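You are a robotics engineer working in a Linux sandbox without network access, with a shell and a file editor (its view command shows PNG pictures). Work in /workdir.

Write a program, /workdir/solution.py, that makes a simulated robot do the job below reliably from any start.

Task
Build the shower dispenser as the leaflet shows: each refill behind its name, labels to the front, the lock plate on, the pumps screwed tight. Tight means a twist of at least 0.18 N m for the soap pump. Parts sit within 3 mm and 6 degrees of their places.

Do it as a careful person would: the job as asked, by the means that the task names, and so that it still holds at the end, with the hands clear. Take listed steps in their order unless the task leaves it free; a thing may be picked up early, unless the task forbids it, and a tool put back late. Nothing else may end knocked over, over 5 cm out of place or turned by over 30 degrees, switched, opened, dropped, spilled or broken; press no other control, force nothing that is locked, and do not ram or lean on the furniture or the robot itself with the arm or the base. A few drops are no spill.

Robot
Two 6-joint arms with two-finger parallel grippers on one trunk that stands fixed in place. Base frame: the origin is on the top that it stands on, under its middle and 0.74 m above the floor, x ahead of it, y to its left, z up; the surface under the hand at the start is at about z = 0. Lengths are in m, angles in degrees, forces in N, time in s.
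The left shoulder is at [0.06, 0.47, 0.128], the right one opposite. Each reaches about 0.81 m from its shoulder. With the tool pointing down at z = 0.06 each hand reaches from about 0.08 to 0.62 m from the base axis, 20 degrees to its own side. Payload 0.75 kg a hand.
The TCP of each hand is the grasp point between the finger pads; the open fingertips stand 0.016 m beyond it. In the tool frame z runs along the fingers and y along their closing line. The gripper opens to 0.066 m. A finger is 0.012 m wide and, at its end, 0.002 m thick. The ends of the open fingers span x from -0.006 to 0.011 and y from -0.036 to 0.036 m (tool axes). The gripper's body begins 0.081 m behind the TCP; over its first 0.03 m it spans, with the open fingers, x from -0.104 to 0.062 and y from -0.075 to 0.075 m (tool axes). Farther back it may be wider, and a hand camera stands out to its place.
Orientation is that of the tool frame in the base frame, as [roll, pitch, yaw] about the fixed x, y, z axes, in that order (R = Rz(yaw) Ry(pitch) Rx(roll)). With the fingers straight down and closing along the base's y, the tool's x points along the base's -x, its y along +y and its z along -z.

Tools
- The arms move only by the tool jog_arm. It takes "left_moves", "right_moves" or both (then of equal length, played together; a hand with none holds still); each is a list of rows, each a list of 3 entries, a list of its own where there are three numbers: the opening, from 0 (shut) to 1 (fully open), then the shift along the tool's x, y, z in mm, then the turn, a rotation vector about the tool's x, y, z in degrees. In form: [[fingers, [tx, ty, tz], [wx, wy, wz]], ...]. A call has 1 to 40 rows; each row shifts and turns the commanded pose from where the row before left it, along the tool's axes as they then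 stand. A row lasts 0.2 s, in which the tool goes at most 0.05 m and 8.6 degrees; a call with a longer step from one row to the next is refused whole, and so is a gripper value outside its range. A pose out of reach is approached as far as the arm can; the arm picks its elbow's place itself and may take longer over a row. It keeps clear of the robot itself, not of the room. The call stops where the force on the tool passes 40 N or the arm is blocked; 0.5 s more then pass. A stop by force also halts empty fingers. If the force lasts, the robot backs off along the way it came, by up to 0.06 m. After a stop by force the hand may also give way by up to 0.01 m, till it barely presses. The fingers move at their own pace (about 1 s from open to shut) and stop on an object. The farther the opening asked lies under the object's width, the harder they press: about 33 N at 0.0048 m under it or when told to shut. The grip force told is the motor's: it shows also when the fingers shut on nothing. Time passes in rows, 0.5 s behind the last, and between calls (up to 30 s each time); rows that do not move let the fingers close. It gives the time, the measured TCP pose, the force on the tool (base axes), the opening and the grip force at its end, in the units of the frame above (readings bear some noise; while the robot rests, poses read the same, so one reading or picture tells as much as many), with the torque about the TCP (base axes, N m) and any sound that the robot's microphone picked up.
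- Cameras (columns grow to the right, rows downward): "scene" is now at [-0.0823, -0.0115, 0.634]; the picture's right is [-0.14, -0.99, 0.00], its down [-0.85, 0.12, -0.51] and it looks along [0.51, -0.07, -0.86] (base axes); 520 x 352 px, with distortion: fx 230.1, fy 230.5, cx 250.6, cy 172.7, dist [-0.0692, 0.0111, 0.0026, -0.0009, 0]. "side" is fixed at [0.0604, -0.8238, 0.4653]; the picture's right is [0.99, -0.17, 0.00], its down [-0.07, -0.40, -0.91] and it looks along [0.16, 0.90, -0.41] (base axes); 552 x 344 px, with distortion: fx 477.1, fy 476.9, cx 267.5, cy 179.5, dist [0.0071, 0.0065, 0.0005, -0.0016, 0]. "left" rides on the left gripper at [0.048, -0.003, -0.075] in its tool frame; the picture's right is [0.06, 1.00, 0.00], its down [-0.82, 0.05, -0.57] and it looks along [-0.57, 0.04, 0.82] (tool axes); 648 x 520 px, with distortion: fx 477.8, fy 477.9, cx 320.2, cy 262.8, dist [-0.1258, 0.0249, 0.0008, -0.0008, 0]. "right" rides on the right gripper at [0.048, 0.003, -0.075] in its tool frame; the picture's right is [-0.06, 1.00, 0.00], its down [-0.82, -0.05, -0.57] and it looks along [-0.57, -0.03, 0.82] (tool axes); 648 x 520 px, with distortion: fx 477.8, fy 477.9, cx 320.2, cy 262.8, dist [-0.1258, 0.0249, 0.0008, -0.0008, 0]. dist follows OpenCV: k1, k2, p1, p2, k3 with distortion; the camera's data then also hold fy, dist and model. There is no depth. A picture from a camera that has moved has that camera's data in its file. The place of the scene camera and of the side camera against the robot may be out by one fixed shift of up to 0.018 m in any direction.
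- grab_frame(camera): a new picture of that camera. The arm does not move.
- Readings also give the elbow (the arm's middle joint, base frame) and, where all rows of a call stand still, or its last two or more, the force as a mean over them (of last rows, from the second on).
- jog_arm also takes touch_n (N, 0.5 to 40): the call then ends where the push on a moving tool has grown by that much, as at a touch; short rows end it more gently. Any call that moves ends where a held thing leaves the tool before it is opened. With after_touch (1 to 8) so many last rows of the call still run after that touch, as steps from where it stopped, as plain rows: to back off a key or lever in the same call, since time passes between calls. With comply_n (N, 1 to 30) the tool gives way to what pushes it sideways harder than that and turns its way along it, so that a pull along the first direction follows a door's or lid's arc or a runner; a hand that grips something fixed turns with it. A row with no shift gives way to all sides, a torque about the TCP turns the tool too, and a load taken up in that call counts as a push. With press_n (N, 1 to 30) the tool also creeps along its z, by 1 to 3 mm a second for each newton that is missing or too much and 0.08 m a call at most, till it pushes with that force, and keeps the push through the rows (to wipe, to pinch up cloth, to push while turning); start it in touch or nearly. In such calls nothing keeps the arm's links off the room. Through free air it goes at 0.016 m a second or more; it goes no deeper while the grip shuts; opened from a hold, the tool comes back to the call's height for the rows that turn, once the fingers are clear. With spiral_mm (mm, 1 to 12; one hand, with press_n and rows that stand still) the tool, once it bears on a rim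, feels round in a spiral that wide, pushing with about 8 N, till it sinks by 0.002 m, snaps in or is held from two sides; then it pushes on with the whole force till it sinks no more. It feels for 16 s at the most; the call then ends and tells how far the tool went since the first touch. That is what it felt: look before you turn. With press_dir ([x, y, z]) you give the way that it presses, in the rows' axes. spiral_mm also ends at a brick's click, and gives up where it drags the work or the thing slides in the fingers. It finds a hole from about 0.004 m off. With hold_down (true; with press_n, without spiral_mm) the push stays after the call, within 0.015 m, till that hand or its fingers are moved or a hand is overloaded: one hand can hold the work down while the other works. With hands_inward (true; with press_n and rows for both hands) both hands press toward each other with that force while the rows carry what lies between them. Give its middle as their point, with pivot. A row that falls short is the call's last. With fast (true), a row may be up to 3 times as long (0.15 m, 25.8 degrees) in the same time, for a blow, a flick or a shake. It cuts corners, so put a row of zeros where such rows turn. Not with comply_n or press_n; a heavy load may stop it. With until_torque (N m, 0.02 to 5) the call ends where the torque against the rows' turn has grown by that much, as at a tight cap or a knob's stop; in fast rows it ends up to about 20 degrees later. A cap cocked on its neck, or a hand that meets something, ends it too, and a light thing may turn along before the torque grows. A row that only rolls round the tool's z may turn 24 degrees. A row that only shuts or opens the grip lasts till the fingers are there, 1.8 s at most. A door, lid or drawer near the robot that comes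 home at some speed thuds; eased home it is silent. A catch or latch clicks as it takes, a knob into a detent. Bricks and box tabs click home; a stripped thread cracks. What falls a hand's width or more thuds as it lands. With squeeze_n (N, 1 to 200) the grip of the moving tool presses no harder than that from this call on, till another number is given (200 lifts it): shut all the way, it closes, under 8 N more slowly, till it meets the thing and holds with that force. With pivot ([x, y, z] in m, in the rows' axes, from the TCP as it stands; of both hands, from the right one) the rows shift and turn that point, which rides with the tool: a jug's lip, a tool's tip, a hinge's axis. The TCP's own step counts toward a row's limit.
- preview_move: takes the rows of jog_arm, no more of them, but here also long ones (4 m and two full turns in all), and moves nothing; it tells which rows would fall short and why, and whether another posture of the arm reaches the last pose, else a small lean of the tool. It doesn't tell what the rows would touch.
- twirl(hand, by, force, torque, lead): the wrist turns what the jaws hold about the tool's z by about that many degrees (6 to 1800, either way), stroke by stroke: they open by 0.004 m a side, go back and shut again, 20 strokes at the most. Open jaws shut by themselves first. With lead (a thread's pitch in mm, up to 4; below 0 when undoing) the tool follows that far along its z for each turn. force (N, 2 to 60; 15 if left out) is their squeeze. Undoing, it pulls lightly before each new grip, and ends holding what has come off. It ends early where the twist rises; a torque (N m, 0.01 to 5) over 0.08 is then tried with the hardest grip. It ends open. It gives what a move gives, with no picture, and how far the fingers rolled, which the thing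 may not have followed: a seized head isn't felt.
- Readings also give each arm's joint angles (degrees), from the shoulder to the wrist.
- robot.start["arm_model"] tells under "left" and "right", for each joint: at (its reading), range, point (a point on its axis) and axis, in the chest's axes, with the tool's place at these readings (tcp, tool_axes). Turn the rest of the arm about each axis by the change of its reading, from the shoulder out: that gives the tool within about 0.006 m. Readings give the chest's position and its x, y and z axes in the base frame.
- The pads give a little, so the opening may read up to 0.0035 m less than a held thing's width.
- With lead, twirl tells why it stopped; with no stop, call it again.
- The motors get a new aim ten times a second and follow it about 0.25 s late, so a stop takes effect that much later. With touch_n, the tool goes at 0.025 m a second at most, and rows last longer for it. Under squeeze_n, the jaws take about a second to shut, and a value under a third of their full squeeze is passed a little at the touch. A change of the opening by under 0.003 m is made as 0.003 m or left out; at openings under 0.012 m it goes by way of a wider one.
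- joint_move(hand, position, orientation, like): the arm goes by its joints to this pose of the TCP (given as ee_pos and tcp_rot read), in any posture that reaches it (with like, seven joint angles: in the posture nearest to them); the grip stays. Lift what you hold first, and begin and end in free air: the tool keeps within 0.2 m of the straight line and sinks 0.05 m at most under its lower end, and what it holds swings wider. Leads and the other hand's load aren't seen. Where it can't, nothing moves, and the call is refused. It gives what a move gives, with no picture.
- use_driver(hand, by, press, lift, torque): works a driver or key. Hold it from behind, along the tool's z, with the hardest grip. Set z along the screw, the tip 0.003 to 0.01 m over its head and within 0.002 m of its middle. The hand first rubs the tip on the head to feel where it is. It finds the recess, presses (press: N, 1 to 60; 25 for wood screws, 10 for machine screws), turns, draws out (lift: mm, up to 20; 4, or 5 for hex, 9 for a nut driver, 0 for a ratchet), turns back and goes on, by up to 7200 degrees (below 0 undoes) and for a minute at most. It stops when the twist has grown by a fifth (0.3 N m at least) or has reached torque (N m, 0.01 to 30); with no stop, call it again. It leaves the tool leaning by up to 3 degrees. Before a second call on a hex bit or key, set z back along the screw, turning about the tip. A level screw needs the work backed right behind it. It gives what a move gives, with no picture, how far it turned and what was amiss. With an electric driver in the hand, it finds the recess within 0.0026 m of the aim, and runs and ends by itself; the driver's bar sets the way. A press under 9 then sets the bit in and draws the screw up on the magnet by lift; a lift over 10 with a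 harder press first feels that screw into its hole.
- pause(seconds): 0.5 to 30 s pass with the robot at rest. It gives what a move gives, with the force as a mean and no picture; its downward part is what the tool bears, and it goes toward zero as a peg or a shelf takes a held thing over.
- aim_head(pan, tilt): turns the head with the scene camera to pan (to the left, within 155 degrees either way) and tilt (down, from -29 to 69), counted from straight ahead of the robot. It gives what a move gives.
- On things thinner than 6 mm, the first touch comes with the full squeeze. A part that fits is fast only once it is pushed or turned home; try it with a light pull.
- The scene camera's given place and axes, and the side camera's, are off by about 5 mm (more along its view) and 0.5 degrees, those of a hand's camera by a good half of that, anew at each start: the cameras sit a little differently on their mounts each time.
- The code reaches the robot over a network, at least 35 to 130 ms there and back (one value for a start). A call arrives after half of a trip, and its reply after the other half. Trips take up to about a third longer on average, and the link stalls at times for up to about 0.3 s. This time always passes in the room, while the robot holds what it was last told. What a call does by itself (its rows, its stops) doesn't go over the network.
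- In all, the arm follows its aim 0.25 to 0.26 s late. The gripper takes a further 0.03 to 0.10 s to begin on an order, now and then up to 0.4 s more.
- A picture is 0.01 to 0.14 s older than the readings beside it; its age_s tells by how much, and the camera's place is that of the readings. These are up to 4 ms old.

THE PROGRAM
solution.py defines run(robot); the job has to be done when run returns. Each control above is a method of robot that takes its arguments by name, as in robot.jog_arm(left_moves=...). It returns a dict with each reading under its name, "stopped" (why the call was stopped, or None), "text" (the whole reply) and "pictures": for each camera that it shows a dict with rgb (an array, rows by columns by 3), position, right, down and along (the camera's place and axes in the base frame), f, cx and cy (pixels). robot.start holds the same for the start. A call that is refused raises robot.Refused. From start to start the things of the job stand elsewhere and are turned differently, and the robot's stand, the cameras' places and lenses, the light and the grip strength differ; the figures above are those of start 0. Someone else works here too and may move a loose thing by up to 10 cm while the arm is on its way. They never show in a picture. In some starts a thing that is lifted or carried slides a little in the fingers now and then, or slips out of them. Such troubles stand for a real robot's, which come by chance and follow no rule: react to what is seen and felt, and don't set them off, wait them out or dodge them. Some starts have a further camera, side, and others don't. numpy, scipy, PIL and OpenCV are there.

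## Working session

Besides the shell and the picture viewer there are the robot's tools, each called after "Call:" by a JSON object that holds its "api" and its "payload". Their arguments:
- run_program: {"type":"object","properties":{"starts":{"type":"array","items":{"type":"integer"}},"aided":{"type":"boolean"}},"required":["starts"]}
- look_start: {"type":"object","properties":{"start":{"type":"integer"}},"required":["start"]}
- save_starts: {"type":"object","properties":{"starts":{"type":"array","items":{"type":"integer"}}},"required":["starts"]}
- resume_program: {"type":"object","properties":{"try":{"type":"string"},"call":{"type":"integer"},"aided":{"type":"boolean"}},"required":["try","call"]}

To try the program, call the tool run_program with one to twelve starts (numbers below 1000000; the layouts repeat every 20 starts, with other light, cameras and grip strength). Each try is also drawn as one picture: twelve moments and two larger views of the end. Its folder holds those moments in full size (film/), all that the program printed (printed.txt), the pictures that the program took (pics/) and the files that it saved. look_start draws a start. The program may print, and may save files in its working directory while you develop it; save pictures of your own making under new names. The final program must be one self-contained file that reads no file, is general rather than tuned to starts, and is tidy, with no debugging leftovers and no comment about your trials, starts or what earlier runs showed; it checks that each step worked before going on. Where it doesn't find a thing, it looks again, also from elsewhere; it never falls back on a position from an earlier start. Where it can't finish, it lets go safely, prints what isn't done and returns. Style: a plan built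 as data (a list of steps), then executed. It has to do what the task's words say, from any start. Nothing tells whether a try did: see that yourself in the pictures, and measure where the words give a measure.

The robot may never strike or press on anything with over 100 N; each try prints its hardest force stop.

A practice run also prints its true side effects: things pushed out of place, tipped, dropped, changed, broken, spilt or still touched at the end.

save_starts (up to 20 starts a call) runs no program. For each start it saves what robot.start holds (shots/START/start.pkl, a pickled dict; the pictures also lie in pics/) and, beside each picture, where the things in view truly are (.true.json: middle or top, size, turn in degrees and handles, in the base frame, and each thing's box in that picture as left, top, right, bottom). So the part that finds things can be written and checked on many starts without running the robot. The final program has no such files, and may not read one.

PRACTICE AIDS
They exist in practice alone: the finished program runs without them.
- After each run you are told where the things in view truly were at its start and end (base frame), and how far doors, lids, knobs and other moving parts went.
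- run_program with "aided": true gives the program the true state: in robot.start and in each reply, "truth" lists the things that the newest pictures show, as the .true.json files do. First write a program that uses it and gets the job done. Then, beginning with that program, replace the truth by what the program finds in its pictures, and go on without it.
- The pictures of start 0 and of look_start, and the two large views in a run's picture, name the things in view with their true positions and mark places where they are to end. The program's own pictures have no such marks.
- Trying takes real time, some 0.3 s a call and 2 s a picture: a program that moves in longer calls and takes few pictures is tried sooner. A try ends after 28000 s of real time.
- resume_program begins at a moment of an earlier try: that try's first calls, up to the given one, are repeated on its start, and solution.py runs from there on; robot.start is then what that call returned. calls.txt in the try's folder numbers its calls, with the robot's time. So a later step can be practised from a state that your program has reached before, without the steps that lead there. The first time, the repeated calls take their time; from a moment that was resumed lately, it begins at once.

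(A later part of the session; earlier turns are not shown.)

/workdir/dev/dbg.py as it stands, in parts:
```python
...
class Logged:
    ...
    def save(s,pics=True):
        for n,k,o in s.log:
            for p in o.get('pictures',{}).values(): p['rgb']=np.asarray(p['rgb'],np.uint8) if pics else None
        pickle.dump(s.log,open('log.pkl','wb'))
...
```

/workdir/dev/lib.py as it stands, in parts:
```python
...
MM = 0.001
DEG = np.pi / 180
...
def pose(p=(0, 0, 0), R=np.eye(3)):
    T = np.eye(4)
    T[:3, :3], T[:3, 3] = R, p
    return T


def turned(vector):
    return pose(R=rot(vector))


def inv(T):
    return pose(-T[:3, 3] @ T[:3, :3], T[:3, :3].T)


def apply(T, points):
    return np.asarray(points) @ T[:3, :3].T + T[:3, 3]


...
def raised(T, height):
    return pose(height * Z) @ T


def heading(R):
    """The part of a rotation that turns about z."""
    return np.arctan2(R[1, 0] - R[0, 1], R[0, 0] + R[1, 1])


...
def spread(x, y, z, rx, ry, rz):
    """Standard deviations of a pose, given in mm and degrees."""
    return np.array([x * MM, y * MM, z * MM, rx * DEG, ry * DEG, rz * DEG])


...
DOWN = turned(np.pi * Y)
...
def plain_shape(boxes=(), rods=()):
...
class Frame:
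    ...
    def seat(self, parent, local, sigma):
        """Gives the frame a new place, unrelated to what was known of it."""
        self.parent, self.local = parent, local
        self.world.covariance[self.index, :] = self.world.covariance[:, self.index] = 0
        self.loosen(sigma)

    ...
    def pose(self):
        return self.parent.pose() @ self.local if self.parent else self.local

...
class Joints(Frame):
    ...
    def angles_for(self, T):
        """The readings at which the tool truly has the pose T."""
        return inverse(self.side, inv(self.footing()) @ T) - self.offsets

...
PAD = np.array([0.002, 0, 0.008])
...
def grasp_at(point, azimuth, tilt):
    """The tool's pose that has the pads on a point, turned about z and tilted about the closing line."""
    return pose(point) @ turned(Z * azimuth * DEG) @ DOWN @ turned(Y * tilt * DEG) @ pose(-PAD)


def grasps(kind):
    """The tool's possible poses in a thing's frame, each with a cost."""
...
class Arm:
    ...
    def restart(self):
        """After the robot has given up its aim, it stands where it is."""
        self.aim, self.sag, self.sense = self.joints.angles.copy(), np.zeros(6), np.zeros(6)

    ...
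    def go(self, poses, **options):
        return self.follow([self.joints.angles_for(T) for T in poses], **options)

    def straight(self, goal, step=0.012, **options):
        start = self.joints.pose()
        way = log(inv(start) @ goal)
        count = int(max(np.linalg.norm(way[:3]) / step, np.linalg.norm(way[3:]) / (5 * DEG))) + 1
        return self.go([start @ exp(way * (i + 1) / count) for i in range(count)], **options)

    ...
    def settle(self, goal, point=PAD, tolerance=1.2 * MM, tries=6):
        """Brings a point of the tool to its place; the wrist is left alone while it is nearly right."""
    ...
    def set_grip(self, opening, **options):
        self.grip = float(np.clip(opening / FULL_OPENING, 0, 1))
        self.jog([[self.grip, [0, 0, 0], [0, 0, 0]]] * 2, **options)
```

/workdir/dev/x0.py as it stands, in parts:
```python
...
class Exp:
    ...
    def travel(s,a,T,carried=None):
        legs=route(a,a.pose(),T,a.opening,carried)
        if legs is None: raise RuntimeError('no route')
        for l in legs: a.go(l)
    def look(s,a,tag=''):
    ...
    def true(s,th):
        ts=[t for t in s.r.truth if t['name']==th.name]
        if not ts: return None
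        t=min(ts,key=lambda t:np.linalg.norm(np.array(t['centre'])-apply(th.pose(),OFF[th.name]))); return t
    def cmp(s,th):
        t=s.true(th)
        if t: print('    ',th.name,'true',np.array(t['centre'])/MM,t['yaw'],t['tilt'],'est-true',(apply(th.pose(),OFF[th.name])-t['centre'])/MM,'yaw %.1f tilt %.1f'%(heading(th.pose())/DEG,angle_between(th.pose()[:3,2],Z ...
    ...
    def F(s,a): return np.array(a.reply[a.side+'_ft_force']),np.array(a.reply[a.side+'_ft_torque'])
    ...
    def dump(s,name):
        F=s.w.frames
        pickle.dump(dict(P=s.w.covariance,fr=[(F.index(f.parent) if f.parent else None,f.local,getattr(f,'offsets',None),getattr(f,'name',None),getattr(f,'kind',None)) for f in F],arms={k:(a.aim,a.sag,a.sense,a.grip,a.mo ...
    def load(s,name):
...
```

```bash
cd /workdir && cat dev/build.py dev/dbg.py dev/x0.py dev/e6.py dev/mont.py
```

```text
import sys,glob
def source(extra=()):
    return ''.join(open(f).read() for f in sorted(glob.glob('/workdir/src/[a-z]_*.py'))).rstrip()+'\n'+''.join('\n\n'+open(f).read() for f in extra)
if __name__=='__main__':
    open('/workdir/dev/lib.py','w').write(source())
    if len(sys.argv)>1: open('/workdir/solution.py','w').write(source([f'/workdir/dev/{n}.py' for n in sys.argv[1:] if n!='final']))
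import pickle,time,traceback
np.set_printoptions(precision=2,suppress=True,linewidth=200)
OFF={'dispenser holder':(0,0,.07),'shampoo refill':(0,0,.06),'conditioner refill':(0,0,.06),'body wash refill':(0,0,.06),'lock plate':(0,0,.003),'soap pump':(0,-.0065,.058),'pump stand':(0,0,.037)}
def tpose(t):
    R=rot(Z*DEG*t['yaw']); return pose(np.array(t['centre'])-R@OFF[t['name']],R)
def md(d): return np.r_[d[:3]/MM,d[3:]/DEG]
class Logged:
    def __init__(s,robot): s.r=robot; s.start=robot.start; s.Refused=robot.Refused; s.log=[('start',{},robot.start)]; s.truth=robot.start.get('truth')
    def __getattr__(s,name):
        def f(**k):
            o=getattr(s.r,name)(**k); s.log.append((name,k,o))
            if name=='grab_frame' and 'truth' in o: s.truth=o['truth']
            if o.get('stopped'): print('  #',len(s.log)-1,name,'STOP',o['stopped'])
            for l in o.get('text','').split('\n'):
                if 'sound' in l.lower() or 'heard' in l.lower(): print('  #',len(s.log)-1,l)
            return o
        return f
    def save(s,pics=True):
        for n,k,o in s.log:
            for p in o.get('pictures',{}).values(): p['rgb']=np.asarray(p['rgb'],np.uint8) if pics else None
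        pickle.dump(s.log,open('log.pkl','wb'))
def draw(view,world,scale=1.5):
    im=(255*view.light[...,::-1]**(.6/2.2)).astype(np.uint8)
    im=cv2.resize(im,None,fx=scale,fy=scale,interpolation=cv2.INTER_CUBIC)
    for t in world.things():
        e=view.visible(t.shape,world.relation(t,view.camera)[0],world.screens(view,t))
        for u in e['pixels']: cv2.circle(im,tuple(np.round(((u+.5)*scale-.5)*8).astype(int)),8,(0,0,255),-1,cv2.LINE_AA,3)
    return im
PARK={s:pose((.16,.36*k,.27))@turned(Z*-k*30*DEG)@DOWN for s,k in (('left',1),('right',-1))}
class Exp:
    def __init__(s,robot):
        s.r=r=Logged(robot); s.w=w=World(); r.start.setdefault('pictures',{}); [r.start['pictures'].setdefault(k,dict(position=[0,0,0],right=X,down=Y,along=Z)) for k in SHOULDER]; s.A={k:Arm(r,w,k) for k in SHOULDER}; s.T={}; s.pumps=[]; s.n=0
        s.mast=Thing(w,'mast','fixed',plain_shape(rods=[(-10,55,0,700)])); s.mast.located=True
    def init(s):
        for a in s.A.values(): s.travel(a,PARK[a.side])
        s.r.grab_frame(camera='scene'); w=s.w
        for t in s.r.truth:
            n=t['name']
            if n not in OFF: continue
            kind={'dispenser holder':'holder','lock plate':'plate','soap pump':'pump','pump stand':'stand'}.get(n,'bottle')
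            sh={'holder':holder_shape,'plate':plate_shape,'pump':pump_shape,'stand':stand_shape}.get(kind,lambda:bottle_shape(n[:-7]))()
            th=Thing(w,n,kind,sh); th.located=True
            th.seat(None,tpose(t),spread(1,1,.2,.1,.1,1) if kind!='pump' else spread(2,2,1,2,2,2))
            if kind=='pump': s.pumps.append(th)
            else: s.T[n[:-7] if kind=='bottle' else kind]=th
        for a in s.A.values():
            v=a.view(); f=v.fit(finger_shape(a.opening),w.relation(a.tool,a.camera)[0],w.doubt(a.tool,a.camera)); print('fingers',f['score']); w.learn(a.tool,a.camera,f)
    def travel(s,a,T,carried=None):
        legs=route(a,a.pose(),T,a.opening,carried)
        if legs is None: raise RuntimeError('no route')
        for l in legs: a.go(l)
    def look(s,a,tag=''):
        v=a.view(); v.cover_fingers(a.opening); w=s.w; out=[]
        for t in sorted(w.things(),key=lambda t:-len(v.visible(t.shape,w.relation(t,v.camera)[0])['points']) if t.kind!='fixed' else 0):
            if t.kind=='fixed': continue
            f=w.fit(v,t)
            if f:
                ok=f['score']>.5 and f['count']>30 and f['surprise']<40; out.append('%s %d %.2f %.0f%s'%(t.name[:7],f['count'],f['score'],f['surprise'],'' if ok else '!'))
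                if ok: w.learn(t,v.camera,f)
        print('#%d look'%(len(s.r.log)-1),a.side,tag,' | '.join(out))
        s.mast.located=False; cv2.imwrite('v%03d.png'%(len(s.r.log)-1),draw(v,w,1)); s.mast.located=True
    def true(s,th):
        ts=[t for t in s.r.truth if t['name']==th.name]
        if not ts: return None
        t=min(ts,key=lambda t:np.linalg.norm(np.array(t['centre'])-apply(th.pose(),OFF[th.name]))); return t
    def cmp(s,th):
        t=s.true(th)
        if t: print('    ',th.name,'true',np.array(t['centre'])/MM,t['yaw'],t['tilt'],'est-true',(apply(th.pose(),OFF[th.name])-t['centre'])/MM,'yaw %.1f tilt %.1f'%(heading(th.pose())/DEG,angle_between(th.pose()[:3,2],Z)/DEG))
    def survey(s,a,things):
        rng=np.random.default_rng(1)
        for th in things:
            for _ in range(500):
                az=rng.uniform(-np.pi,np.pi); R=rot(rng.uniform(0,.5)*np.array([np.cos(az),np.sin(az),0]))@rot(Z*rng.uniform(-np.pi,np.pi))@DOWN[:3,:3]
                T=pose(th.pose()[:3,3]+[0,0,.04]-R@(np.array([.048,0,-.075])+rng.uniform(.2,.3)*np.array([-.4,0,.92])),R)
                if joint_room(a,[T])>5*DEG and clearance(a,[T],.066)[0]>.05 and T[0,3]<.4: break
            s.travel(a,T); s.look(a,th.name)
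    def choose(s,arms,th,targets,lift,hover):
        C=[]
        for a in arms:
            for G,c in grasps(th.kind):
                P=th.pose()@G; pk=[P@pose(-.06*Z),P,raised(P,lift)]; r1=joint_room(a,pk)
                if r1<0: continue
                for Tg in targets:
                    Q=Tg@G; pl=[raised(Q,hover),Q,Q@pose(-.05*Z)]; r2=joint_room(a,pl)
                    if r2>0: C.append((c+sum(max(0,1-r/(20*DEG))**2 for r in (r1,r2)),len(C),a,G,Tg,pk,pl))
        for c,_,a,G,Tg,pk,pl in sorted(C):
            op=min(WIDTH[th.kind]+.018,.066)
            if clearance(a,pk,op,ignore=(th,)).min()<.004 or clearance(a,pl,op,ignore=(th,)).min()<-.002: continue
            if route(a,pk[2],pl[0],WIDTH[th.kind],(th,inv(G))) is None: continue
            print('choose',th.name,a.side,'cost %.2f'%c,'tilt %.0f'%(angle_between(G[:3,2],-Z)/DEG),a.joints.angles_for(pk[1])/DEG,a.joints.angles_for(pl[1])/DEG); return a,G,Tg
        raise RuntimeError('no grasp')
    def F(s,a): return np.array(a.reply[a.side+'_ft_force']),np.array(a.reply[a.side+'_ft_torque'])
    def pick(s,a,th,G,lift,squeeze=200):
        a.set_grip(min(WIDTH[th.kind]+.018,.066)); s.travel(a,th.pose()@G@pose(-.06*Z)); s.look(a,'hover'); s.cmp(th)
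        a.straight(th.pose()@G@pose(-.02*Z)); a.settle(th.pose()@G@pose(-.02*Z)); s.look(a,'near'); a.straight(th.pose()@G); a.settle(th.pose()@G); print('  miss',a.miss(th.pose()@G,PAD)/MM)
        a.set_grip(0,squeeze_n=squeeze); print('  opening',a.opening,a.reply[a.side+'_finger_force'])
        th.seat(a.tool,inv(a.pose())@th.pose(),spread(2,2,2,2,2,2)); s.look(a,'gripped'); s.cmp(th); print('  in hand',md(log(G@th.local)))
        a.straight(raised(a.pose(),lift)); th.loosen(spread(1,1,1,2,2,1)); a.joints.loosen(np.full(6,.1*DEG)); s.look(a,'lifted'); s.cmp(th); print('  in hand',md(log(G@th.local)),a.opening)
    def place(s,a,th,target,hover,tip,depths):
        goal=lambda h:raised(target(),h)@inv(th.local)
        s.travel(a,goal(hover),(th,th.local)); th.loosen(spread(.5,.5,.5,1,1,.5)); s.look(a,'hover'); s.cmp(th)
        pt=apply(th.local,tip); a.settle(goal(hover),pt); s.look(a,'settled'); s.cmp(th); print('  miss',a.miss(goal(hover),pt)/MM,md(log(inv(raised(target(),hover))@th.pose())))
        entry=depths; trim=np.zeros(3); stuck=0
        for i in range(40):
            h=-a.miss(goal(0),pt)[2]; free=h>entry+.006; step=.004 if h>entry-.006 else .008
            if h<entry-.03 and h>.025: step=.015
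            a.straight(pose(trim)@goal(h-step-.002*stuck),step=.004,free=free); m=a.miss(goal(0),pt)
            if not free: trim=np.clip(trim+.6*m*(1,1,0),-.004,.004)
            stuck=stuck+1 if h+m[2]<.001 else 0
            print('  h %.1f'%(-m[2]/MM),'miss',m[:2]/MM,'trim',trim[:2]/MM,stuck,*s.F(a))
            if stuck>=(1 if -m[2]<.003 else 4): break
        s.look(a,'down'); s.cmp(th)
    def release(s,a,th,parent,local,sig):
        a.set_grip(WIDTH[th.kind]+.014); th.seat(parent,local,sig); s.T['holder'].loosen(spread(1,1,0,0,0,.5)); s.look(a,'released'); s.cmp(th); a.restart()
        a.straight(a.pose()@pose(-.05*Z)); s.look(a,'back'); s.cmp(th); s.cmp(s.T['holder']); print('  local',md(log(inv(local)@th.local)))
    def dump(s,name):
        F=s.w.frames
        pickle.dump(dict(P=s.w.covariance,fr=[(F.index(f.parent) if f.parent else None,f.local,getattr(f,'offsets',None),getattr(f,'name',None),getattr(f,'kind',None)) for f in F],arms={k:(a.aim,a.sag,a.sense,a.grip,a.mount) for k,a in s.A.items()}),open(name,'wb')); print('dumped at',len(s.r.log)-1)
    def load(s,name):
        D=pickle.load(open(name,'rb')); w=s.w
        for par,loc,off,n,kind in D['fr'][len(w.frames):]:
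            th=Thing(w,n,kind,{'holder':holder_shape,'plate':plate_shape,'pump':pump_shape,'stand':stand_shape}.get(kind,lambda:bottle_shape(n[:-7]))()); th.located=True
            if kind=='pump': s.pumps.append(th)
            else: s.T[n[:-7] if kind=='bottle' else kind]=th
        for f,(par,loc,off,n,kind) in zip(w.frames,D['fr']):
            f.parent=None if par is None else w.frames[par]; f.local=loc
            if off is not None: f.offsets=off
        w.covariance=D['P']
        for k,a in s.A.items(): a.aim,a.sag,a.sense,a.grip,a.mount=D['arms'][k]
def first_part(s):
    s.init(); L,R=s.A['left'],s.A['right']; T=s.T; H=T['holder']
    s.survey(R,[T['stand'],H,T['plate'],H]); s.travel(R,PARK['right'])
    s.survey(L,[T['shampoo'],T['plate'],H,T['body wash'],H])
    for n in sorted(REFILLS,key=lambda n:apply(H.pose(),X*REFILLS[n]['pocket']*MM)[1]):
        th=T[n]; loc=pose(np.array([REFILLS[n]['pocket'],0,POCKET_FLOOR])*MM)
        a,G,_=s.choose([L],th,[H.pose()@loc],.03,.04); s.pick(a,th,G,.03)
        s.place(a,th,lambda:H.pose()@loc,.04,np.zeros(3),.026); s.release(a,th,H,loc,spread(1,1,3,1,1,1))
    th=T['plate']; locs=[pose(Z*POST_SHOULDER*MM)@turned(Z*k) for k in (0,np.pi)]
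    a,G,Tg=s.choose([L,R],th,[H.pose()@l for l in locs],.03,.036); loc=inv(H.pose())@Tg
    if a is R: s.travel(L,PARK['left'])
    s.pick(a,th,G,.03); s.place(a,th,lambda:H.pose()@loc,.036,np.zeros(3),.026); s.release(a,th,H,loc,spread(1,1,3,1,1,1))
    if a is L: s.travel(L,PARK['left'])
def run(robot):
    s=Exp(robot)
    try:
        first_part(s); R=s.A['right']; H=s.T['holder']; s.dump('a.pkl')
        b=min([s.T[n] for n in REFILLS],key=lambda t:t.pose()[1,3]); th=s.pumps[0]; loc=pose(Z*.038)
        a,G,Tg=s.choose([R],th,[b.pose()@loc],.075,.093)
        s.pick(a,th,G,.075); s.place(a,th,lambda:b.pose()@loc,.093,np.zeros(3),.081); s.dump('b.pkl')
        s.release(a,th,b,loc,spread(1,1,5,2,2,3)); s.dump('c.pkl')
    except Exception: traceback.print_exc(file=__import__('sys').stdout)
    finally: s.r.save()
import sys, cv2, numpy as np, os
def mont(files,out,cols=3,scale=1.0,flip=True):
    ims=[]
    for f in files:
        im=cv2.imread(f)
        if flip and ('left' in f or 'right' in f): im=im[::-1,::-1].copy()
        im=cv2.resize(im,(int(648*scale),int(520*scale)),interpolation=cv2.INTER_CUBIC if scale>1 else cv2.INTER_AREA)
        cv2.putText(im,os.path.basename(f)[:-4],(5,20),0,0.6,(0,255,255),2); ims.append(im)
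    while len(ims)%cols: ims.append(np.zeros_like(ims[0]))
    cv2.imwrite(out,np.vstack([np.hstack(ims[i:i+cols]) for i in range(0,len(ims),cols)]))
if __name__=='__main__':
    mont(sys.argv[4:],sys.argv[1],int(sys.argv[2]),float(sys.argv[3]))
```

View /workdir/start0/pics/000_scene.png

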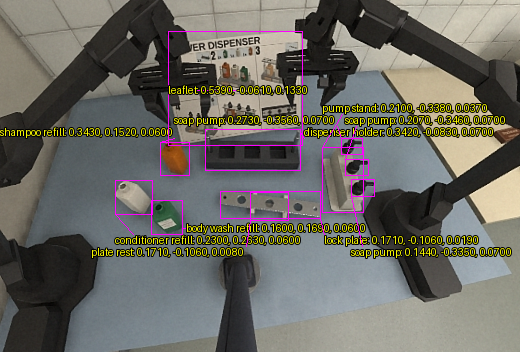

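```bash
cd /workdir && ls runs runs/009_start5 runs/008_start5 | head -120; cat runs/009_start5/calls.txt | sed -n '130,160p' | cut -c1-260
```

```text
runs:
002_start15
003_start2
004_start6
005_start15
005_start2
005_start9
006_start0
007_start0
007_start6
008_start5
009_start5

runs/008_start5:
calls.txt
film
film.png
log.pkl
pics
printed.txt
solution.py
v007.png
v009.png
v011.png
v013.png
v016.png
v018.png
v020.png
v024.png
v026.png
v031.png
v033.png
v036.png
v038.png
v042.png
v044.png
v052.png
v054.png
v056.png
v061.png
v065.png
v070.png
v072.png
v076.png
v078.png
v086.png
v088.png
v090.png
v095.png
v098.png
v101.png
v103.png
v107.png
v110.png
v118.png
v120.png
v122.png
v127.png
v129.png
v137.png
v139.png
v143.png
v145.png
v153.png
v155.png
v157.png
v161.png
v163.png
v167.png
v169.png
v173.png
v174.png
v186.png
v188.png
v190.png

runs/009_start5:
a.pkl
b.pkl
c.pkl
calls.txt
film
film.png
log.pkl
pics
printed.txt
solution.py
v007.png
v009.png
v011.png
v013.png
v016.png
v018.png
v020.png
v024.png
v026.png
v031.png
v033.png
v036.png
v038.png
v042.png
v044.png
v054.png
v056.png
v058.png
v063.png
v066.png
v070.png
v072.png
v076.png
v079.png
v092.png
v094.png
v096.png
v101.png
v105.png
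v108.png
v110.png
v114.png
v115.png
130 187.9 s jog_arm
131 189.2 s jog_arm
132 191.4 s jog_arm
133 193.3 s jog_arm
134 193.4 s grab_frame
135 195.2 s jog_arm
136 196.2 s jog_arm
137 196.4 s grab_frame
138 197.8 s jog_arm
139 198.8 s jog_arm
140 199.9 s jog_arm
141 200.9 s jog_arm
142 202.4 s jog_arm
143 202.5 s grab_frame
144 204.1 s jog_arm
145 204.3 s grab_frame
146 206.9 s jog_arm
147 209.5 s jog_arm
148 210.6 s jog_arm
149 210.7 s grab_frame
150 210.9 s grab_frame
151 212.3 s jog_arm
152 213.5 s jog_arm
153 214.8 s jog_arm
154 216.1 s jog_arm
155 217.3 s jog_arm
156 218.8 s jog_arm
157 220.2 s jog_arm
158 220.4 s grab_frame
159 226.9 s jog_arm
160 227.1 s grab_frame
```

```bash
cd /workdir && grep -n "" runs/009_start5/printed.txt | sed -n '88,150p' | cut -c1-220; python dev/mont.py tmp/m.png 3 0.7 runs/009_start5/v137.png runs/009_start5/v143.png runs/009_start5/v145.png runs/009_start5/v149.png runs/009_start5/v150.png runs/009_start5/v160.png
```

```text
88:  opening 0.0475 29.1
89:#108 look left gripped body wa 87 0.70 0 | lock pl 57 0.70 0
90:     body wash refill true [ 14. 170.  60.] -100.0 0 est-true [-0.29  0.12  0.54] yaw -99.7 tilt 0.5
91:  in hand [ 0.08  0.    1.94 -0.11 -0.37  0.09]
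92:#110 look left lifted body wa 87 0.72 0 | lock pl 79 0.72 1
93:     body wash refill true [ 13. 171.  88.] -100.0 0 est-true [ 0.27 -0.45  0.43] yaw -100.0 tilt 0.2
94:  in hand [-0.36  0.05  1.89 -0.11 -0.06  0.02] 0.0475
95:#114 look left hover body wa 87 0.63 1
96:     body wash refill true [265.  78. 113.] 71.0 0 est-true [0.68 0.66 0.7 ] yaw 71.1 tilt 0.5
97:#115 look left settled body wa 87 0.65 0
98:     body wash refill true [265.  78. 113.] 71.0 0 est-true [0.68 0.68 0.7 ] yaw 71.0 tilt 0.5
99:  miss [ 0.17 -1.11  0.34] [ 1.    0.52 -0.34  0.36 -0.29 -0.49]
100:  h 35.7 miss [-0.25 -0.11] trim [0. 0.] 0 [0.3 0.3 0.5] [ 0.12  0.1  -0.07]
101:  h 28.7 miss [-0.41 -0.34] trim [0. 0.] 0 [ 4.2 -8.5 -1.5] [ 0.09  0.09 -0.12]
102:  h 26.2 miss [-0.18 -0.36] trim [-0.11 -0.21] 0 [ 4.1 -6.9 -0.5] [ 0.05  0.09 -0.05]
103:  h 22.3 miss [-0.08 -0.28] trim [-0.15 -0.38] 0 [0.8 2.9 0.7] [-0.04  0.05 -0.08]
104:  h 19.3 miss [-0.08 -0.38] trim [-0.2  -0.61] 0 [0.5 0.5 0.3] [ 0.08  0.12 -0.05]
105:  h 12.1 miss [-0.66 -0.31] trim [-0.6 -0.8] 0 [0.1 0.4 0.4] [ 0.08  0.11 -0.1 ]
106:  h 5.4 miss [-0.04 -0.55] trim [-0.62 -1.13] 0 [0.2 0.5 1.7] [ 0.21 -0.03  0.02]
107:  h 0.2 miss [ 0.28 -0.85] trim [-0.46 -1.64] 0 [-0.8  0.6  6.3] [0.07 0.05 0.04]
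108:  h 0.2 miss [ 0.38 -0.85] trim [-0.23 -2.15] 1 [-0.8  3.4 11.9] [ 0.11  0.26 -0.1 ]
109:#125 look left down dispens 29 0.89 0! | body wa 83 0.54 0
110:     body wash refill true [265.  78.  74.] 72.0 0 est-true [0.47 1.17 0.19] yaw 71.5 tilt 0.4
111:#127 look left released dispens 29 0.92 0! | body wa 90 0.52 1
112:     body wash refill true [265.  79.  74.] 72.0 0 est-true [ 0.69  0.57 -0.4 ] yaw 71.6 tilt 0.5
113:#129 look left back dispens 60 0.78 1 | body wa 100 0.58 5
114:     body wash refill true [265.  79.  74.] 72.0 0 est-true [ 0.68  0.87 -0.88] yaw 71.6 tilt 0.3
115:     dispenser holder true [240.   3.  70.] 72.0 0 est-true [ 0.67 -0.1  -0.02] yaw 71.6 tilt 0.0
116:  local [ 0.59  0.43 -0.92 -0.12  0.32  0.03]
117:choose lock plate left cost 0.77 tilt 20 [ -81.69   16.65  110.81   -8.49   35.36 -162.34] [ -61.4    19.85   84.86  -17.95   64.61 -126.14]
118:#134 look left hover lock pl 130 0.65 1
119:     lock plate true [101.  18.  19.] -93.0 0 est-true [-0.53 -0.72  0.  ] yaw -93.3 tilt 0.0
120:#137 look left near lock pl 97 0.71 5
121:  miss [0.15 0.27 0.61]
122:  opening 0.0413 28.9
123:#143 look left gripped lock pl 67 0.68 1
124:     lock plate true [100.  17.  19.] -93.0 0 est-true [ 0.41 -0.15  1.38] yaw -93.2 tilt 0.4
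125:  in hand [-0.2  -0.14  1.58  0.06 -0.33  0.11]
126:#145 look left lifted lock pl 67 0.66 0
127:     lock plate true [100.  21.  45.] -93.0 0 est-true [ 0.09 -0.34  1.2 ] yaw -93.0 tilt 0.9
128:  in hand [-0.2  -0.04  1.53  1.17 -0.28  0.13] 0.0413
129:  # 146 jog_arm STOP stopped in row 5 (left hand): the held thing left the tool; the commanded pose is now the measured one
130:#149 look left hover lock pl 25 0.36 3!
131:     lock plate true [86. 34. 19.] -100.0 0 est-true [155.06 -31.06 131.51] yaw -108.5 tilt 0.4
132:#150 look left settled lock pl 26 0.39 2!
133:     lock plate true [86. 34. 19.] -100.0 0 est-true [155.07 -31.08 131.61] yaw -108.5 tilt 0.4
134:  miss [-0.58 -0.2   1.96] [-0.37  0.49 -1.96 -0.19  0.3  -0.08]
135:  h 30.6 miss [-0.18  1.1 ] trim [0. 0.] 0 [ 4.3 -8.   1.6] [0.11 0.02 0.03]
136:  h 26.5 miss [1.06 0.23] trim [0.64 0.14] 0 [ 4.4 -7.9  0.5] [ 0.13  0.01 -0.02]
137:  h 22.8 miss [0.52 0.11] trim [0.95 0.2 ] 0 [ 0.  -0.9  1.9] [ 0.04  0.12 -0.01]
138:  h 22.3 miss [0.31 0.52] trim [1.14 0.51] 1 [ 0.8 -0.4  4.8] [ 0.06  0.03 -0.02]
139:  h 22.5 miss [0.1  1.46] trim [1.2  1.39] 2 [ 1.  -1.7  8.1] [-0.02  0.11  0.04]
140:  h 22.5 miss [0.17 1.92] trim [1.3  2.54] 3 [ 1.2 -3.4 11.2] [0.04 0.08 0.03]
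141:  h 22.3 miss [0.29 0.99] trim [1.48 3.13] 4 [ 1.3 -2.9 11.5] [-0.09 -0.03  0.03]
142:#158 look left down lock pl 24 0.38 6!
143:     lock plate true [86. 34. 19.] -100.0 0 est-true [154.03 -32.05 119.64] yaw -108.5 tilt 1.3
144:#160 look left released dispens 24 0.94 0! | lock pl 32 0.32 14! | body wa 29 0.80 2!
145:     lock plate true [86. 34. 19.] -100.0 0 est-true [154.48 -31.27  97.57] yaw -108.4 tilt 0.0
146:#162 look left back dispens 77 0.91 1 | lock pl 110 0.22 1! | body wa 67 0.48 2! | conditi 64 0.82 1
147:     lock plate true [86. 34. 19.] -100.0 0 est-true [154.34 -30.9   97.57] yaw -108.3 tilt 0.0
148:     dispenser holder true [240.   4.  70.] 72.0 0 est-true [ 0.34 -0.87 -0.03] yaw 71.7 tilt 0.0
149:  local [0. 0. 0. 0. 0. 0.]
150:dumped at 163
```

View /workdir/tmp/m.png

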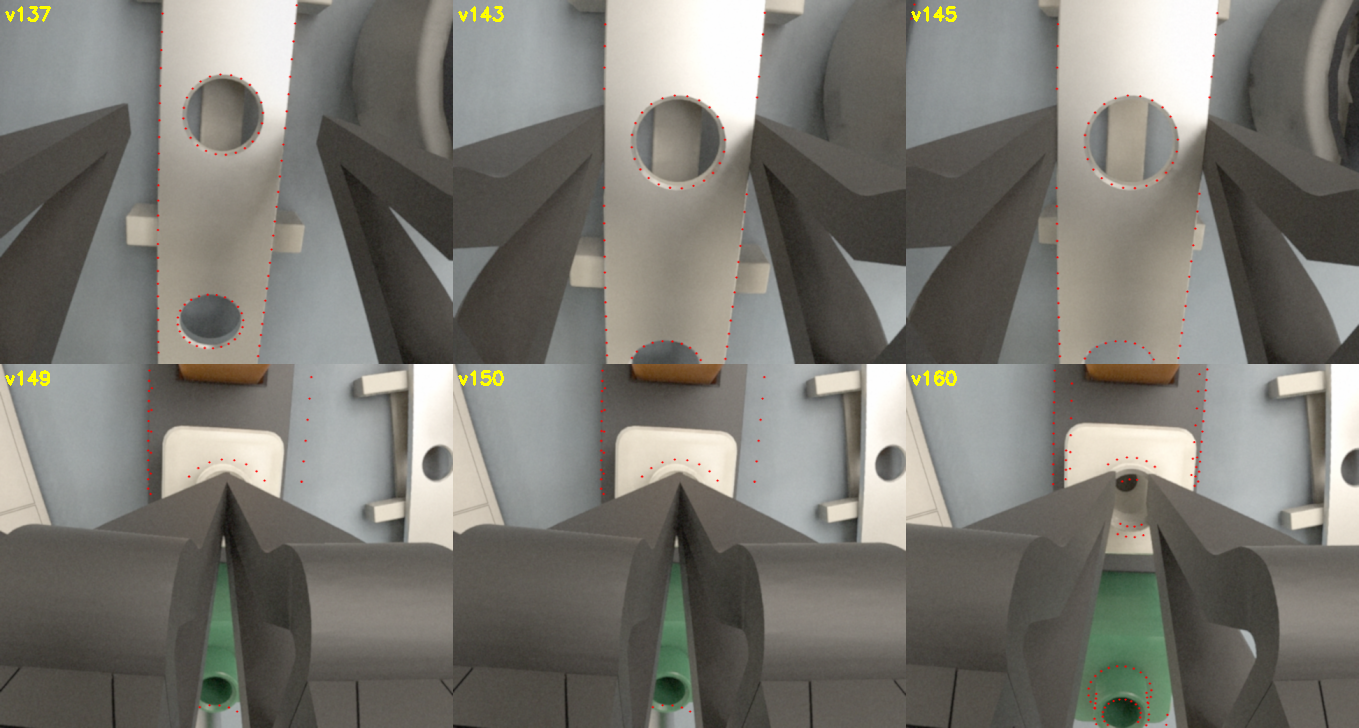

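```bash
cd /workdir && cat > dev/e7.py <<'EOF'
def run(robot):
    s=Exp(robot)
    try:
        s.load('/workdir/runs/009_start5/c.pkl'); R=a=s.A['right']; H=s.T['holder']; th=s.pumps[0]
        s.T['plate'].located=False
        s.look(a,'start'); s.cmp(th)
        best=None
        for az in range(0,360,15):
            if min(az%180,180-az%180)>80 and min(az%180,180-az%180)<100: pass
            G=grasp_at(.087*Z,az,0)
            P=pose(th.pose()[:3,3])@turned(Z*heading(th.pose()))@G
            q=a.joints.angles_for(P)
            if az in (90,270): print(az,q/DEG)
            if az in (90,270) and (best is None or q[5]<best[0]): best=(q[5],G)
        G=best[1]
        def goal(): return pose(th.pose()[:3,3])@turned(Z*heading(th.pose()))@G
        a.set_grip(.05); s.travel(a,raised(goal(),.05)); s.look(a,'hover'); s.cmp(th)
        for stroke in range(7):
            a.settle(raised(goal(),.04)); a.straight(goal()); a.settle(goal()); print('q',a.joints.angles/DEG)
            a.set_grip(0,squeeze_n=200); print('opening',a.opening); s.look(a,'gripped'); s.cmp(th)
            rel=inv(a.pose())@th.pose()
            for k in range(4):
                P=a.joints.pose(); c=apply(P,PAD)
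                ps=[pose(c)@turned(-Z*DEG*7.5*(i+1))@pose(-c)@P for i in range(6)]
                ok=a.go(ps,free=False,until_torque=.3)
                s.r.grab_frame(camera='right'); t=s.true(th)
                print(stroke,k,'q6 %.1f'%(a.joints.angles[5]/DEG),'tcp',a.pose()[:3,3]/MM,*s.F(a),'true',t and (t['centre'],t['yaw'],t['tilt']),[ (u['centre'],u['yaw']) for u in s.r.truth if u['name']=='dispenser holder'])
                if not ok: break
            th.seat(None,a.pose()@rel,spread(2,2,3,2,2,10))
            a.set_grip(.05); a.restart(); s.look(a,'open'); s.cmp(th)
            if not ok: s.dump('d.pkl'); break
            G=G@turned(Z*np.pi)
            G=grasp_at(.087*Z,heading(G@inv(DOWN))/DEG,0)
            a.straight(raised(a.pose(),.045)); s.travel(a,raised(goal(),.045)); s.look(a,'hover'); s.cmp(th)
    except Exception: traceback.print_exc(file=__import__('sys').stdout)
    finally: s.r.save()
EOF
python dev/build.py dbg x0 e7; python - <<'EOF'
import sys; sys.path.insert(0,'/workdir/dev')
from lib import *
spout = plain_shape([((-4.3, -28.7, 108.9), (4.3, -9, 115.2))])
for G,c in grasps('pump'):
    if c==0: print(round(heading(G@inv(DOWN))/DEG),end=' ')
EOF
```

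```text
60 75 90 105 120 -120 -105 -90 -75 -60 
```

Call:
{"api": "resume_program", "payload": {"try": "009_start5", "call": 201, "aided": true}}

```text
start 5: the program crashed; ended at 403 s after 93 calls; force stops 0; side effects: none; picture: runs/010_start5/film.png
truly, at the start (base frame, m): dispenser holder middle [0.24, 0.003, 0.07], turned 72.0 degrees; shampoo refill middle [0.216, 0.25, 0.06], turned 0.0 degrees; conditioner refill middle [0.215, 0.331, 0.06], turned -75.0 degrees; body wash refill middle [0.014, 0.17, 0.06], turned -100.0 degrees; lock plate middle [0.101, 0.018, 0.019], turned -93.0 degrees; soap pump middle [0.08, -0.233, 0.07], turned 6.0 degrees; soap pump middle [0.143, -0.226, 0.07], turned 6.0 degrees; soap pump middle [0.209, -0.219, 0.07], turned 6.0 degrees; leaflet middle [0.467, 0.048, 0.133], turned -93.0 degrees; pump stand middle [0.143, -0.218, 0.037], turned -84.0 degrees; plate rest middle [0.101, 0.018, 0.008], turned -93.0 degrees
truly, at the end (base frame, m): dispenser holder middle [0.24, 0.004, 0.07], turned 72.0 degrees; shampoo refill middle [0.215, -0.072, 0.074], turned 71.0 degrees; conditioner refill middle [0.24, 0.004, 0.074], turned 72.0 degrees; body wash refill middle [0.265, 0.08, 0.074], turned 72.0 degrees; lock plate middle [0.086, 0.034, 0.019], turned -100.0 degrees; soap pump middle [0.221, -0.074, 0.104], turned 70.0 degrees; soap pump middle [0.144, -0.227, 0.07], turned 7.0 degrees; soap pump middle [0.209, -0.219, 0.07], turned 7.0 degrees; pump stand middle [0.144, -0.218, 0.037], turned -83.0 degrees; plate rest middle [0.099, 0.018, 0.008], turned -95.0 degrees; leaflet middle [0.467, 0.048, 0.133], turned -93.0 degrees
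7 0.82] yaw -107.3 tilt 0.3
q [ 69.95  14.65  86.78  -0.92  77.29 -94.56]
opening 0.03
#69 look right gripped dispens 77 0.67 3 | shampoo 32 0.93 4 | soap pu 67 0.59 3 | conditi 24 0.91 1!
     soap pump true [208. -70. 106.] -107.0 0 est-true [0.47 0.65 1.07] yaw -107.2 tilt 0.3
3 0 q6 -49.7 tcp [213.23 -69.89 142.67] [-1.4 -5.1  1.1] [-0.07  0.04  0.09] true ([0.212, -0.066, 0.106], -152.0, 0) [([0.24, 0.004, 0.07], 72.0)]
3 1 q6 -4.8 tcp [215.14 -68.59 142.85] [-2.3 -7.1 -0.6] [ 0.06 -0.05  0.15] true ([0.217, -0.065, 0.105], 163.0, 0) [([0.24, 0.004, 0.07], 72.0)]
3 2 q6 40.0 tcp [216.73 -69.79 141.86] [3.  8.2 0.1] [0.17 0.1  0.08] true ([0.221, -0.068, 0.105], 118.0, 1) [([0.24, 0.004, 0.07], 72.0)]
3 3 q6 84.7 tcp [216.63 -72.3  141.54] [1.9 3.8 1. ] [ 0.14 -0.1   0.27] true ([0.221, -0.073, 0.104], 74.0, 0) [([0.24, 0.004, 0.07], 72.0)]
#79 look right open dispens 69 0.55 3 | shampoo 44 0.87 1 | soap pu 88 0.61 1
     soap pump true [222. -74. 104.] 74.0 0 est-true [-1.14  0.88  1.7 ] yaw 74.4 tilt 0.7
#84 look right hover dispens 86 0.64 1 | conditi 92 0.86 1 | soap pu 84 0.71 1 | shampoo 25 0.81 1!
     soap pump true [222. -74. 104.] 74.0 0 est-true [-1.01  0.8   1.47] yaw 74.3 tilt 0.5
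q [ 69.8   14.5   87.01  -0.82  76.69 -96.44]
opening 0.03
#89 look right gripped dispens 72 0.66 3 | shampoo 33 0.92 5 | soap pu 66 0.52 10 | conditi 27 0.88 4!
     soap pump true [222. -73. 104.] 75.0 1 est-true [-0.97  0.09  1.65] yaw 74.4 tilt 0.3
  # 90 jog_arm STOP stopped in row 5 (right hand): the torque grew by the amount asked; the commanded pose is now the measured one
4 0 q6 -74.9 tcp [214.34 -70.48 142.41] [-1.2 -3.4 -1. ] [ 0.22 -0.04 -0.05] true ([0.222, -0.073, 0.104], 70.0, 1) [([0.24, 0.004, 0.07], 72.0)]
#93 look right open dispens 96 0.61 1 | shampoo 40 0.86 2 | soap pu 85 0.49 3!
     soap pump true [221. -74. 104.] 70.0 0 est-true [-0.72 -2.37  1.16] yaw 52.9 tilt 0.8
dumped at 93
Traceback (most recent call last):
  File "solution.py", line 1048, in run
    finally: s.r.save()
             ~~~~~~~~^^
  File "solution.py", line 886, in save
    for p in o.get('pictures',{}).values(): p['rgb']=np.asarray(p['rgb'],np.uint8) if pics else None
                                                                ~^^^^^^^
KeyError: 'rgb'
```

```bash
cd /workdir && grep -v "^#" runs/010_start5/printed.txt | cut -c1-200 | head -60; python dev/mont.py tmp/m.png 3 0.7 runs/010_start5/v00*.png runs/010_start5/v01*.png runs/010_start5/v089.png runs/010_start5/v093.png; ls runs/010_start5
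```

```text
     soap pump true [222. -74. 110.] 71.0 0 est-true [-1.16  0.83 -0.06] yaw 70.7 tilt 0.5
90 [ 69.96  14.34  86.28  -0.95  77.73 -92.5 ]
270 [69.42 14.36 86.25 -0.94 77.74 86.96]
     soap pump true [222. -74. 110.] 71.0 0 est-true [-1.14  0.72  0.09] yaw 70.7 tilt 0.4
q [ 70.03  14.13  86.49  -0.93  77.43 -92.5 ]
opening 0.03
     soap pump true [222. -73. 110.] 71.0 0 est-true [-1.14 -0.13  0.52] yaw 70.8 tilt 0.5
0 0 q6 -47.1 tcp [212.85 -67.85 147.21] [-2.  -7.9 -4.4] [ 0.21 -0.04  0.11] true ([0.218, -0.078, 0.11], 26.0, 0) [([0.24, 0.004, 0.07], 72.0)]
0 1 q6 -2.1 tcp [215.32 -67.54 147.25] [-0.7 -5.1 -2.5] [ 0.09 -0.04  0.08] true ([0.213, -0.078, 0.11], -19.0, 0) [([0.24, 0.004, 0.07], 72.0)]
0 2 q6 42.5 tcp [217.67 -69.19 148.43] [-2.3 -6.6 -4.5] [ 0.04 -0.21  0.12] true ([0.209, -0.074, 0.111], -64.0, 1) [([0.24, 0.004, 0.07], 72.0)]
0 3 q6 87.0 tcp [218.63 -71.05 146.6 ] [ 2.2  4.7 -2.4] [ 0.06 -0.18  0.14] true ([0.209, -0.068, 0.109], -109.0, 1) [([0.24, 0.004, 0.07], 72.0)]
     soap pump true [208. -70. 109.] -109.0 0 est-true [0.74 0.77 0.63] yaw -109.6 tilt 0.3
     soap pump true [208. -70. 109.] -109.0 0 est-true [0.66 0.78 0.61] yaw -109.5 tilt 0.3
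q [ 69.91  14.23  86.42  -0.84  77.7  -92.64]
opening 0.03
     soap pump true [209. -69. 109.] -109.0 0 est-true [-0.34 -0.03  0.81] yaw -109.5 tilt 0.2
1 0 q6 -47.6 tcp [213.68 -68.54 146.93] [-0.6 -6.1 -0.3] [-0.12  0.01  0.09] true ([0.212, -0.065, 0.108], -154.0, 1) [([0.24, 0.004, 0.07], 72.0)]
1 1 q6 -3.0 tcp [216.06 -68.52 146.66] [-1.3 -3.9 -0.6] [-0.07  0.03  0.09] true ([0.218, -0.064, 0.108], 161.0, 1) [([0.24, 0.004, 0.07], 72.0)]
1 2 q6 41.5 tcp [217.94 -69.2  146.19] [0.1 1.  4.4] [-0.06 -0.11  0.16] true ([0.222, -0.068, 0.108], 116.0, 1) [([0.24, 0.004, 0.07], 72.0)]
1 3 q6 85.5 tcp [218.1  -71.36 145.96] [2.3 5.9 0.5] [-0.17 -0.11  0.1 ] true ([0.222, -0.073, 0.107], 72.0, 1) [([0.24, 0.004, 0.07], 72.0)]
     soap pump true [221. -74. 107.] 71.0 0 est-true [0.05 0.57 1.33] yaw 71.7 tilt 0.6
     soap pump true [221. -74. 107.] 71.0 0 est-true [-0.04  0.54  1.26] yaw 71.5 tilt 0.7
q [ 69.92  14.63  86.2   -1.05  77.91 -93.38]
opening 0.03
     soap pump true [222. -74. 107.] 72.0 0 est-true [-1.07  0.72  1.33] yaw 71.5 tilt 0.4
2 0 q6 -49.1 tcp [214.23 -68.57 145.45] [-2.8 -7.4 -2.1] [-0.3   0.05  0.08] true ([0.218, -0.077, 0.107], 27.0, 1) [([0.24, 0.004, 0.07], 72.0)]
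2 1 q6 -4.6 tcp [216.61 -68.34 145.47] [-1.5 -2.6  0.3] [-0.18 -0.01  0.14] true ([0.214, -0.077, 0.107], -18.0, 1) [([0.24, 0.004, 0.07], 72.0)]
2 2 q6 40.0 tcp [218.19 -70.33 144.98] [2.5 5.9 0.3] [0.   0.07 0.09] true ([0.21, -0.074, 0.107], -63.0, 1) [([0.24, 0.004, 0.07], 72.0)]
2 3 q6 84.3 tcp [218.08 -72.82 144.39] [1.  5.2 2.3] [-0.3  -0.01  0.14] true ([0.21, -0.07, 0.106], -107.0, 1) [([0.24, 0.004, 0.07], 72.0)]
     soap pump true [208. -70. 106.] -107.0 0 est-true [0.54 0.75 0.84] yaw -107.3 tilt 0.4
     soap pump true [208. -70. 106.] -107.0 0 est-true [0.52 0.77 0.82] yaw -107.3 tilt 0.3
q [ 69.95  14.65  86.78  -0.92  77.29 -94.56]
opening 0.03
     soap pump true [208. -70. 106.] -107.0 0 est-true [0.47 0.65 1.07] yaw -107.2 tilt 0.3
3 0 q6 -49.7 tcp [213.23 -69.89 142.67] [-1.4 -5.1  1.1] [-0.07  0.04  0.09] true ([0.212, -0.066, 0.106], -152.0, 0) [([0.24, 0.004, 0.07], 72.0)]
3 1 q6 -4.8 tcp [215.14 -68.59 142.85] [-2.3 -7.1 -0.6] [ 0.06 -0.05  0.15] true ([0.217, -0.065, 0.105], 163.0, 0) [([0.24, 0.004, 0.07], 72.0)]
3 2 q6 40.0 tcp [216.73 -69.79 141.86] [3.  8.2 0.1] [0.17 0.1  0.08] true ([0.221, -0.068, 0.105], 118.0, 1) [([0.24, 0.004, 0.07], 72.0)]
3 3 q6 84.7 tcp [216.63 -72.3  141.54] [1.9 3.8 1. ] [ 0.14 -0.1   0.27] true ([0.221, -0.073, 0.104], 74.0, 0) [([0.24, 0.004, 0.07], 72.0)]
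     soap pump true [222. -74. 104.] 74.0 0 est-true [-1.14  0.88  1.7 ] yaw 74.4 tilt 0.7
     soap pump true [222. -74. 104.] 74.0 0 est-true [-1.01  0.8   1.47] yaw 74.3 tilt 0.5
q [ 69.8   14.5   87.01  -0.82  76.69 -96.44]
opening 0.03
     soap pump true [222. -73. 104.] 75.0 1 est-true [-0.97  0.09  1.65] yaw 74.4 tilt 0.3
  # 90 jog_arm STOP stopped in row 5 (right hand): the torque grew by the amount asked; the commanded pose is now the measured one
4 0 q6 -74.9 tcp [214.34 -70.48 142.41] [-1.2 -3.4 -1. ] [ 0.22 -0.04 -0.05] true ([0.222, -0.073, 0.104], 70.0, 1) [([0.24, 0.004, 0.07], 72.0)]
     soap pump true [221. -74. 104.] 70.0 0 est-true [-0.72 -2.37  1.16] yaw 52.9 tilt 0.8
dumped at 93
Traceback (most recent call last):
  File "solution.py", line 1048, in run
    finally: s.r.save()
             ~~~~~~~~^^
  File "solution.py", line 886, in save
    for p in o.get('pictures',{}).values(): p['rgb']=np.asarray(p['rgb'],np.uint8) if pics else None
                                                                ~^^^^^^^
KeyError: 'rgb'
calls.txt
d.pkl
film
film.png
pics
printed.txt
solution.py
v001.png
v004.png
v008.png
v018.png
v023.png
v028.png
v038.png
v043.png
v048.png
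v058.png
v063.png
v069.png
v079.png
v084.png
v089.png
v093.png
```

View /workdir/tmp/m.png

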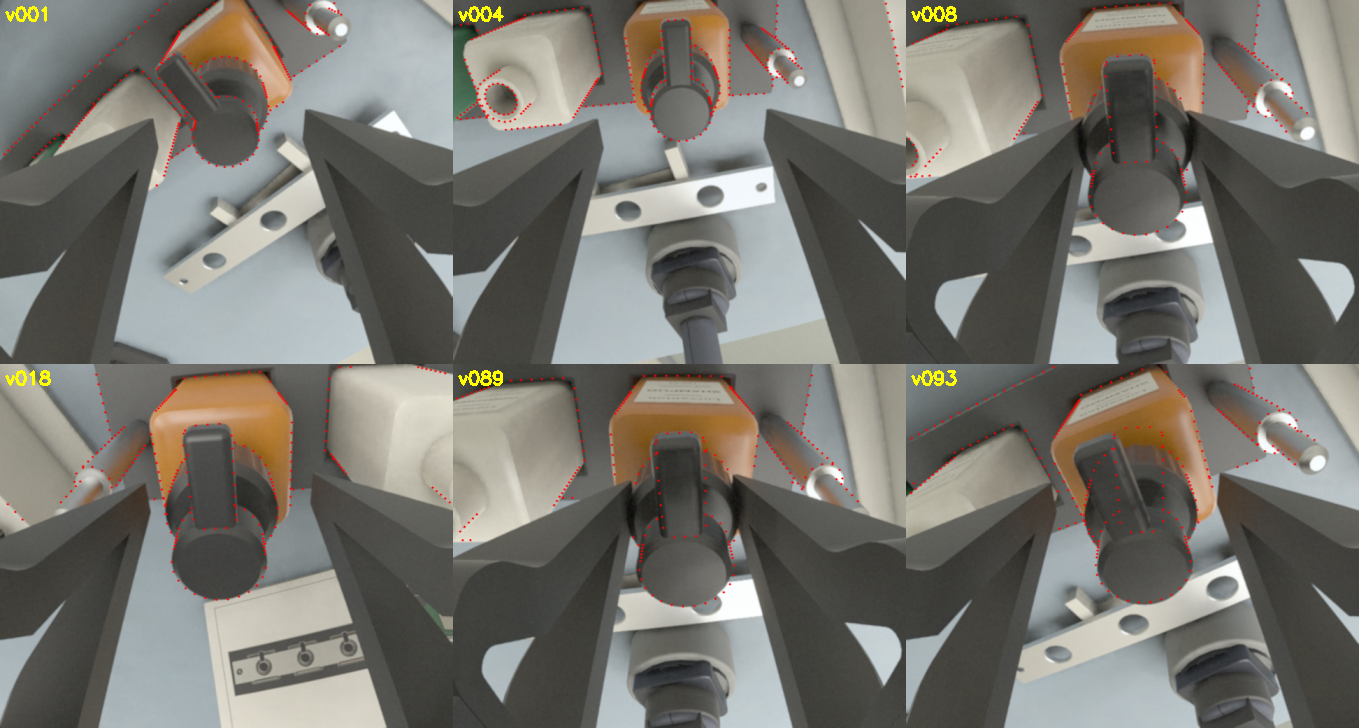

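```bash
cd /workdir && tail -8 runs/010_start5/calls.txt; head -3 runs/010_start5/calls.txt; sed -i "s/for p in o.get('pictures',{}).values(): p\['rgb'\]=np.asarray(p\['rgb'\],np.uint8) if pics else None/for p in o.get('pictures',{}).values(): p['rgb']=np.asarray(p['rgb'],np.uint8) if pics and 'rgb' in p else None/" dev/dbg.py
cat > dev/e8.py <<'EOF'
def run(robot):
    r=Logged(robot)
    def st(o,tag):
        r.grab_frame(camera='right'); t=min([t for t in r.truth if t['name']=='soap pump'],key=lambda t:abs(t['centre'][2]-.104))
        h=[(u['centre'],u['yaw']) for u in r.truth if u['name'] in('dispenser holder','shampoo refill')]
        print(tag,'q6',o['right_joint angles'][-1],'F',o['right_ft_force'],'T',o['right_ft_torque'],o['right_opening'],t['centre'],t['yaw'],h)
    for i in range(22):
        o=r.jog_arm(right_moves=[[0,[0,0,0],[0,0,1.5]],[0,[0,0,0],[0,0,0]],[0,[0,0,0],[0,0,0]]]); st(o,i)
    print(o['text'])
    o=r.jog_arm(right_moves=[[0,[0,0,0],[0,0,5]]]*8); st(o,'more')
    o=r.jog_arm(right_moves=[[.7,[0,0,0],[0,0,0]]]*2); st(o,'open')
    r.save(False)
EOF
python dev/build.py dbg e8
```

```text
287 396.1 s jog_arm
288 397.1 s jog_arm
289 398.6 s jog_arm
290 398.7 s grab_frame
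291 401.4 s jog_arm
292 401.6 s grab_frame
293 403.0 s jog_arm
294 403.2 s grab_frame
1 2.8 s jog_arm
2 6.3 s jog_arm
3 6.4 s grab_frame
```

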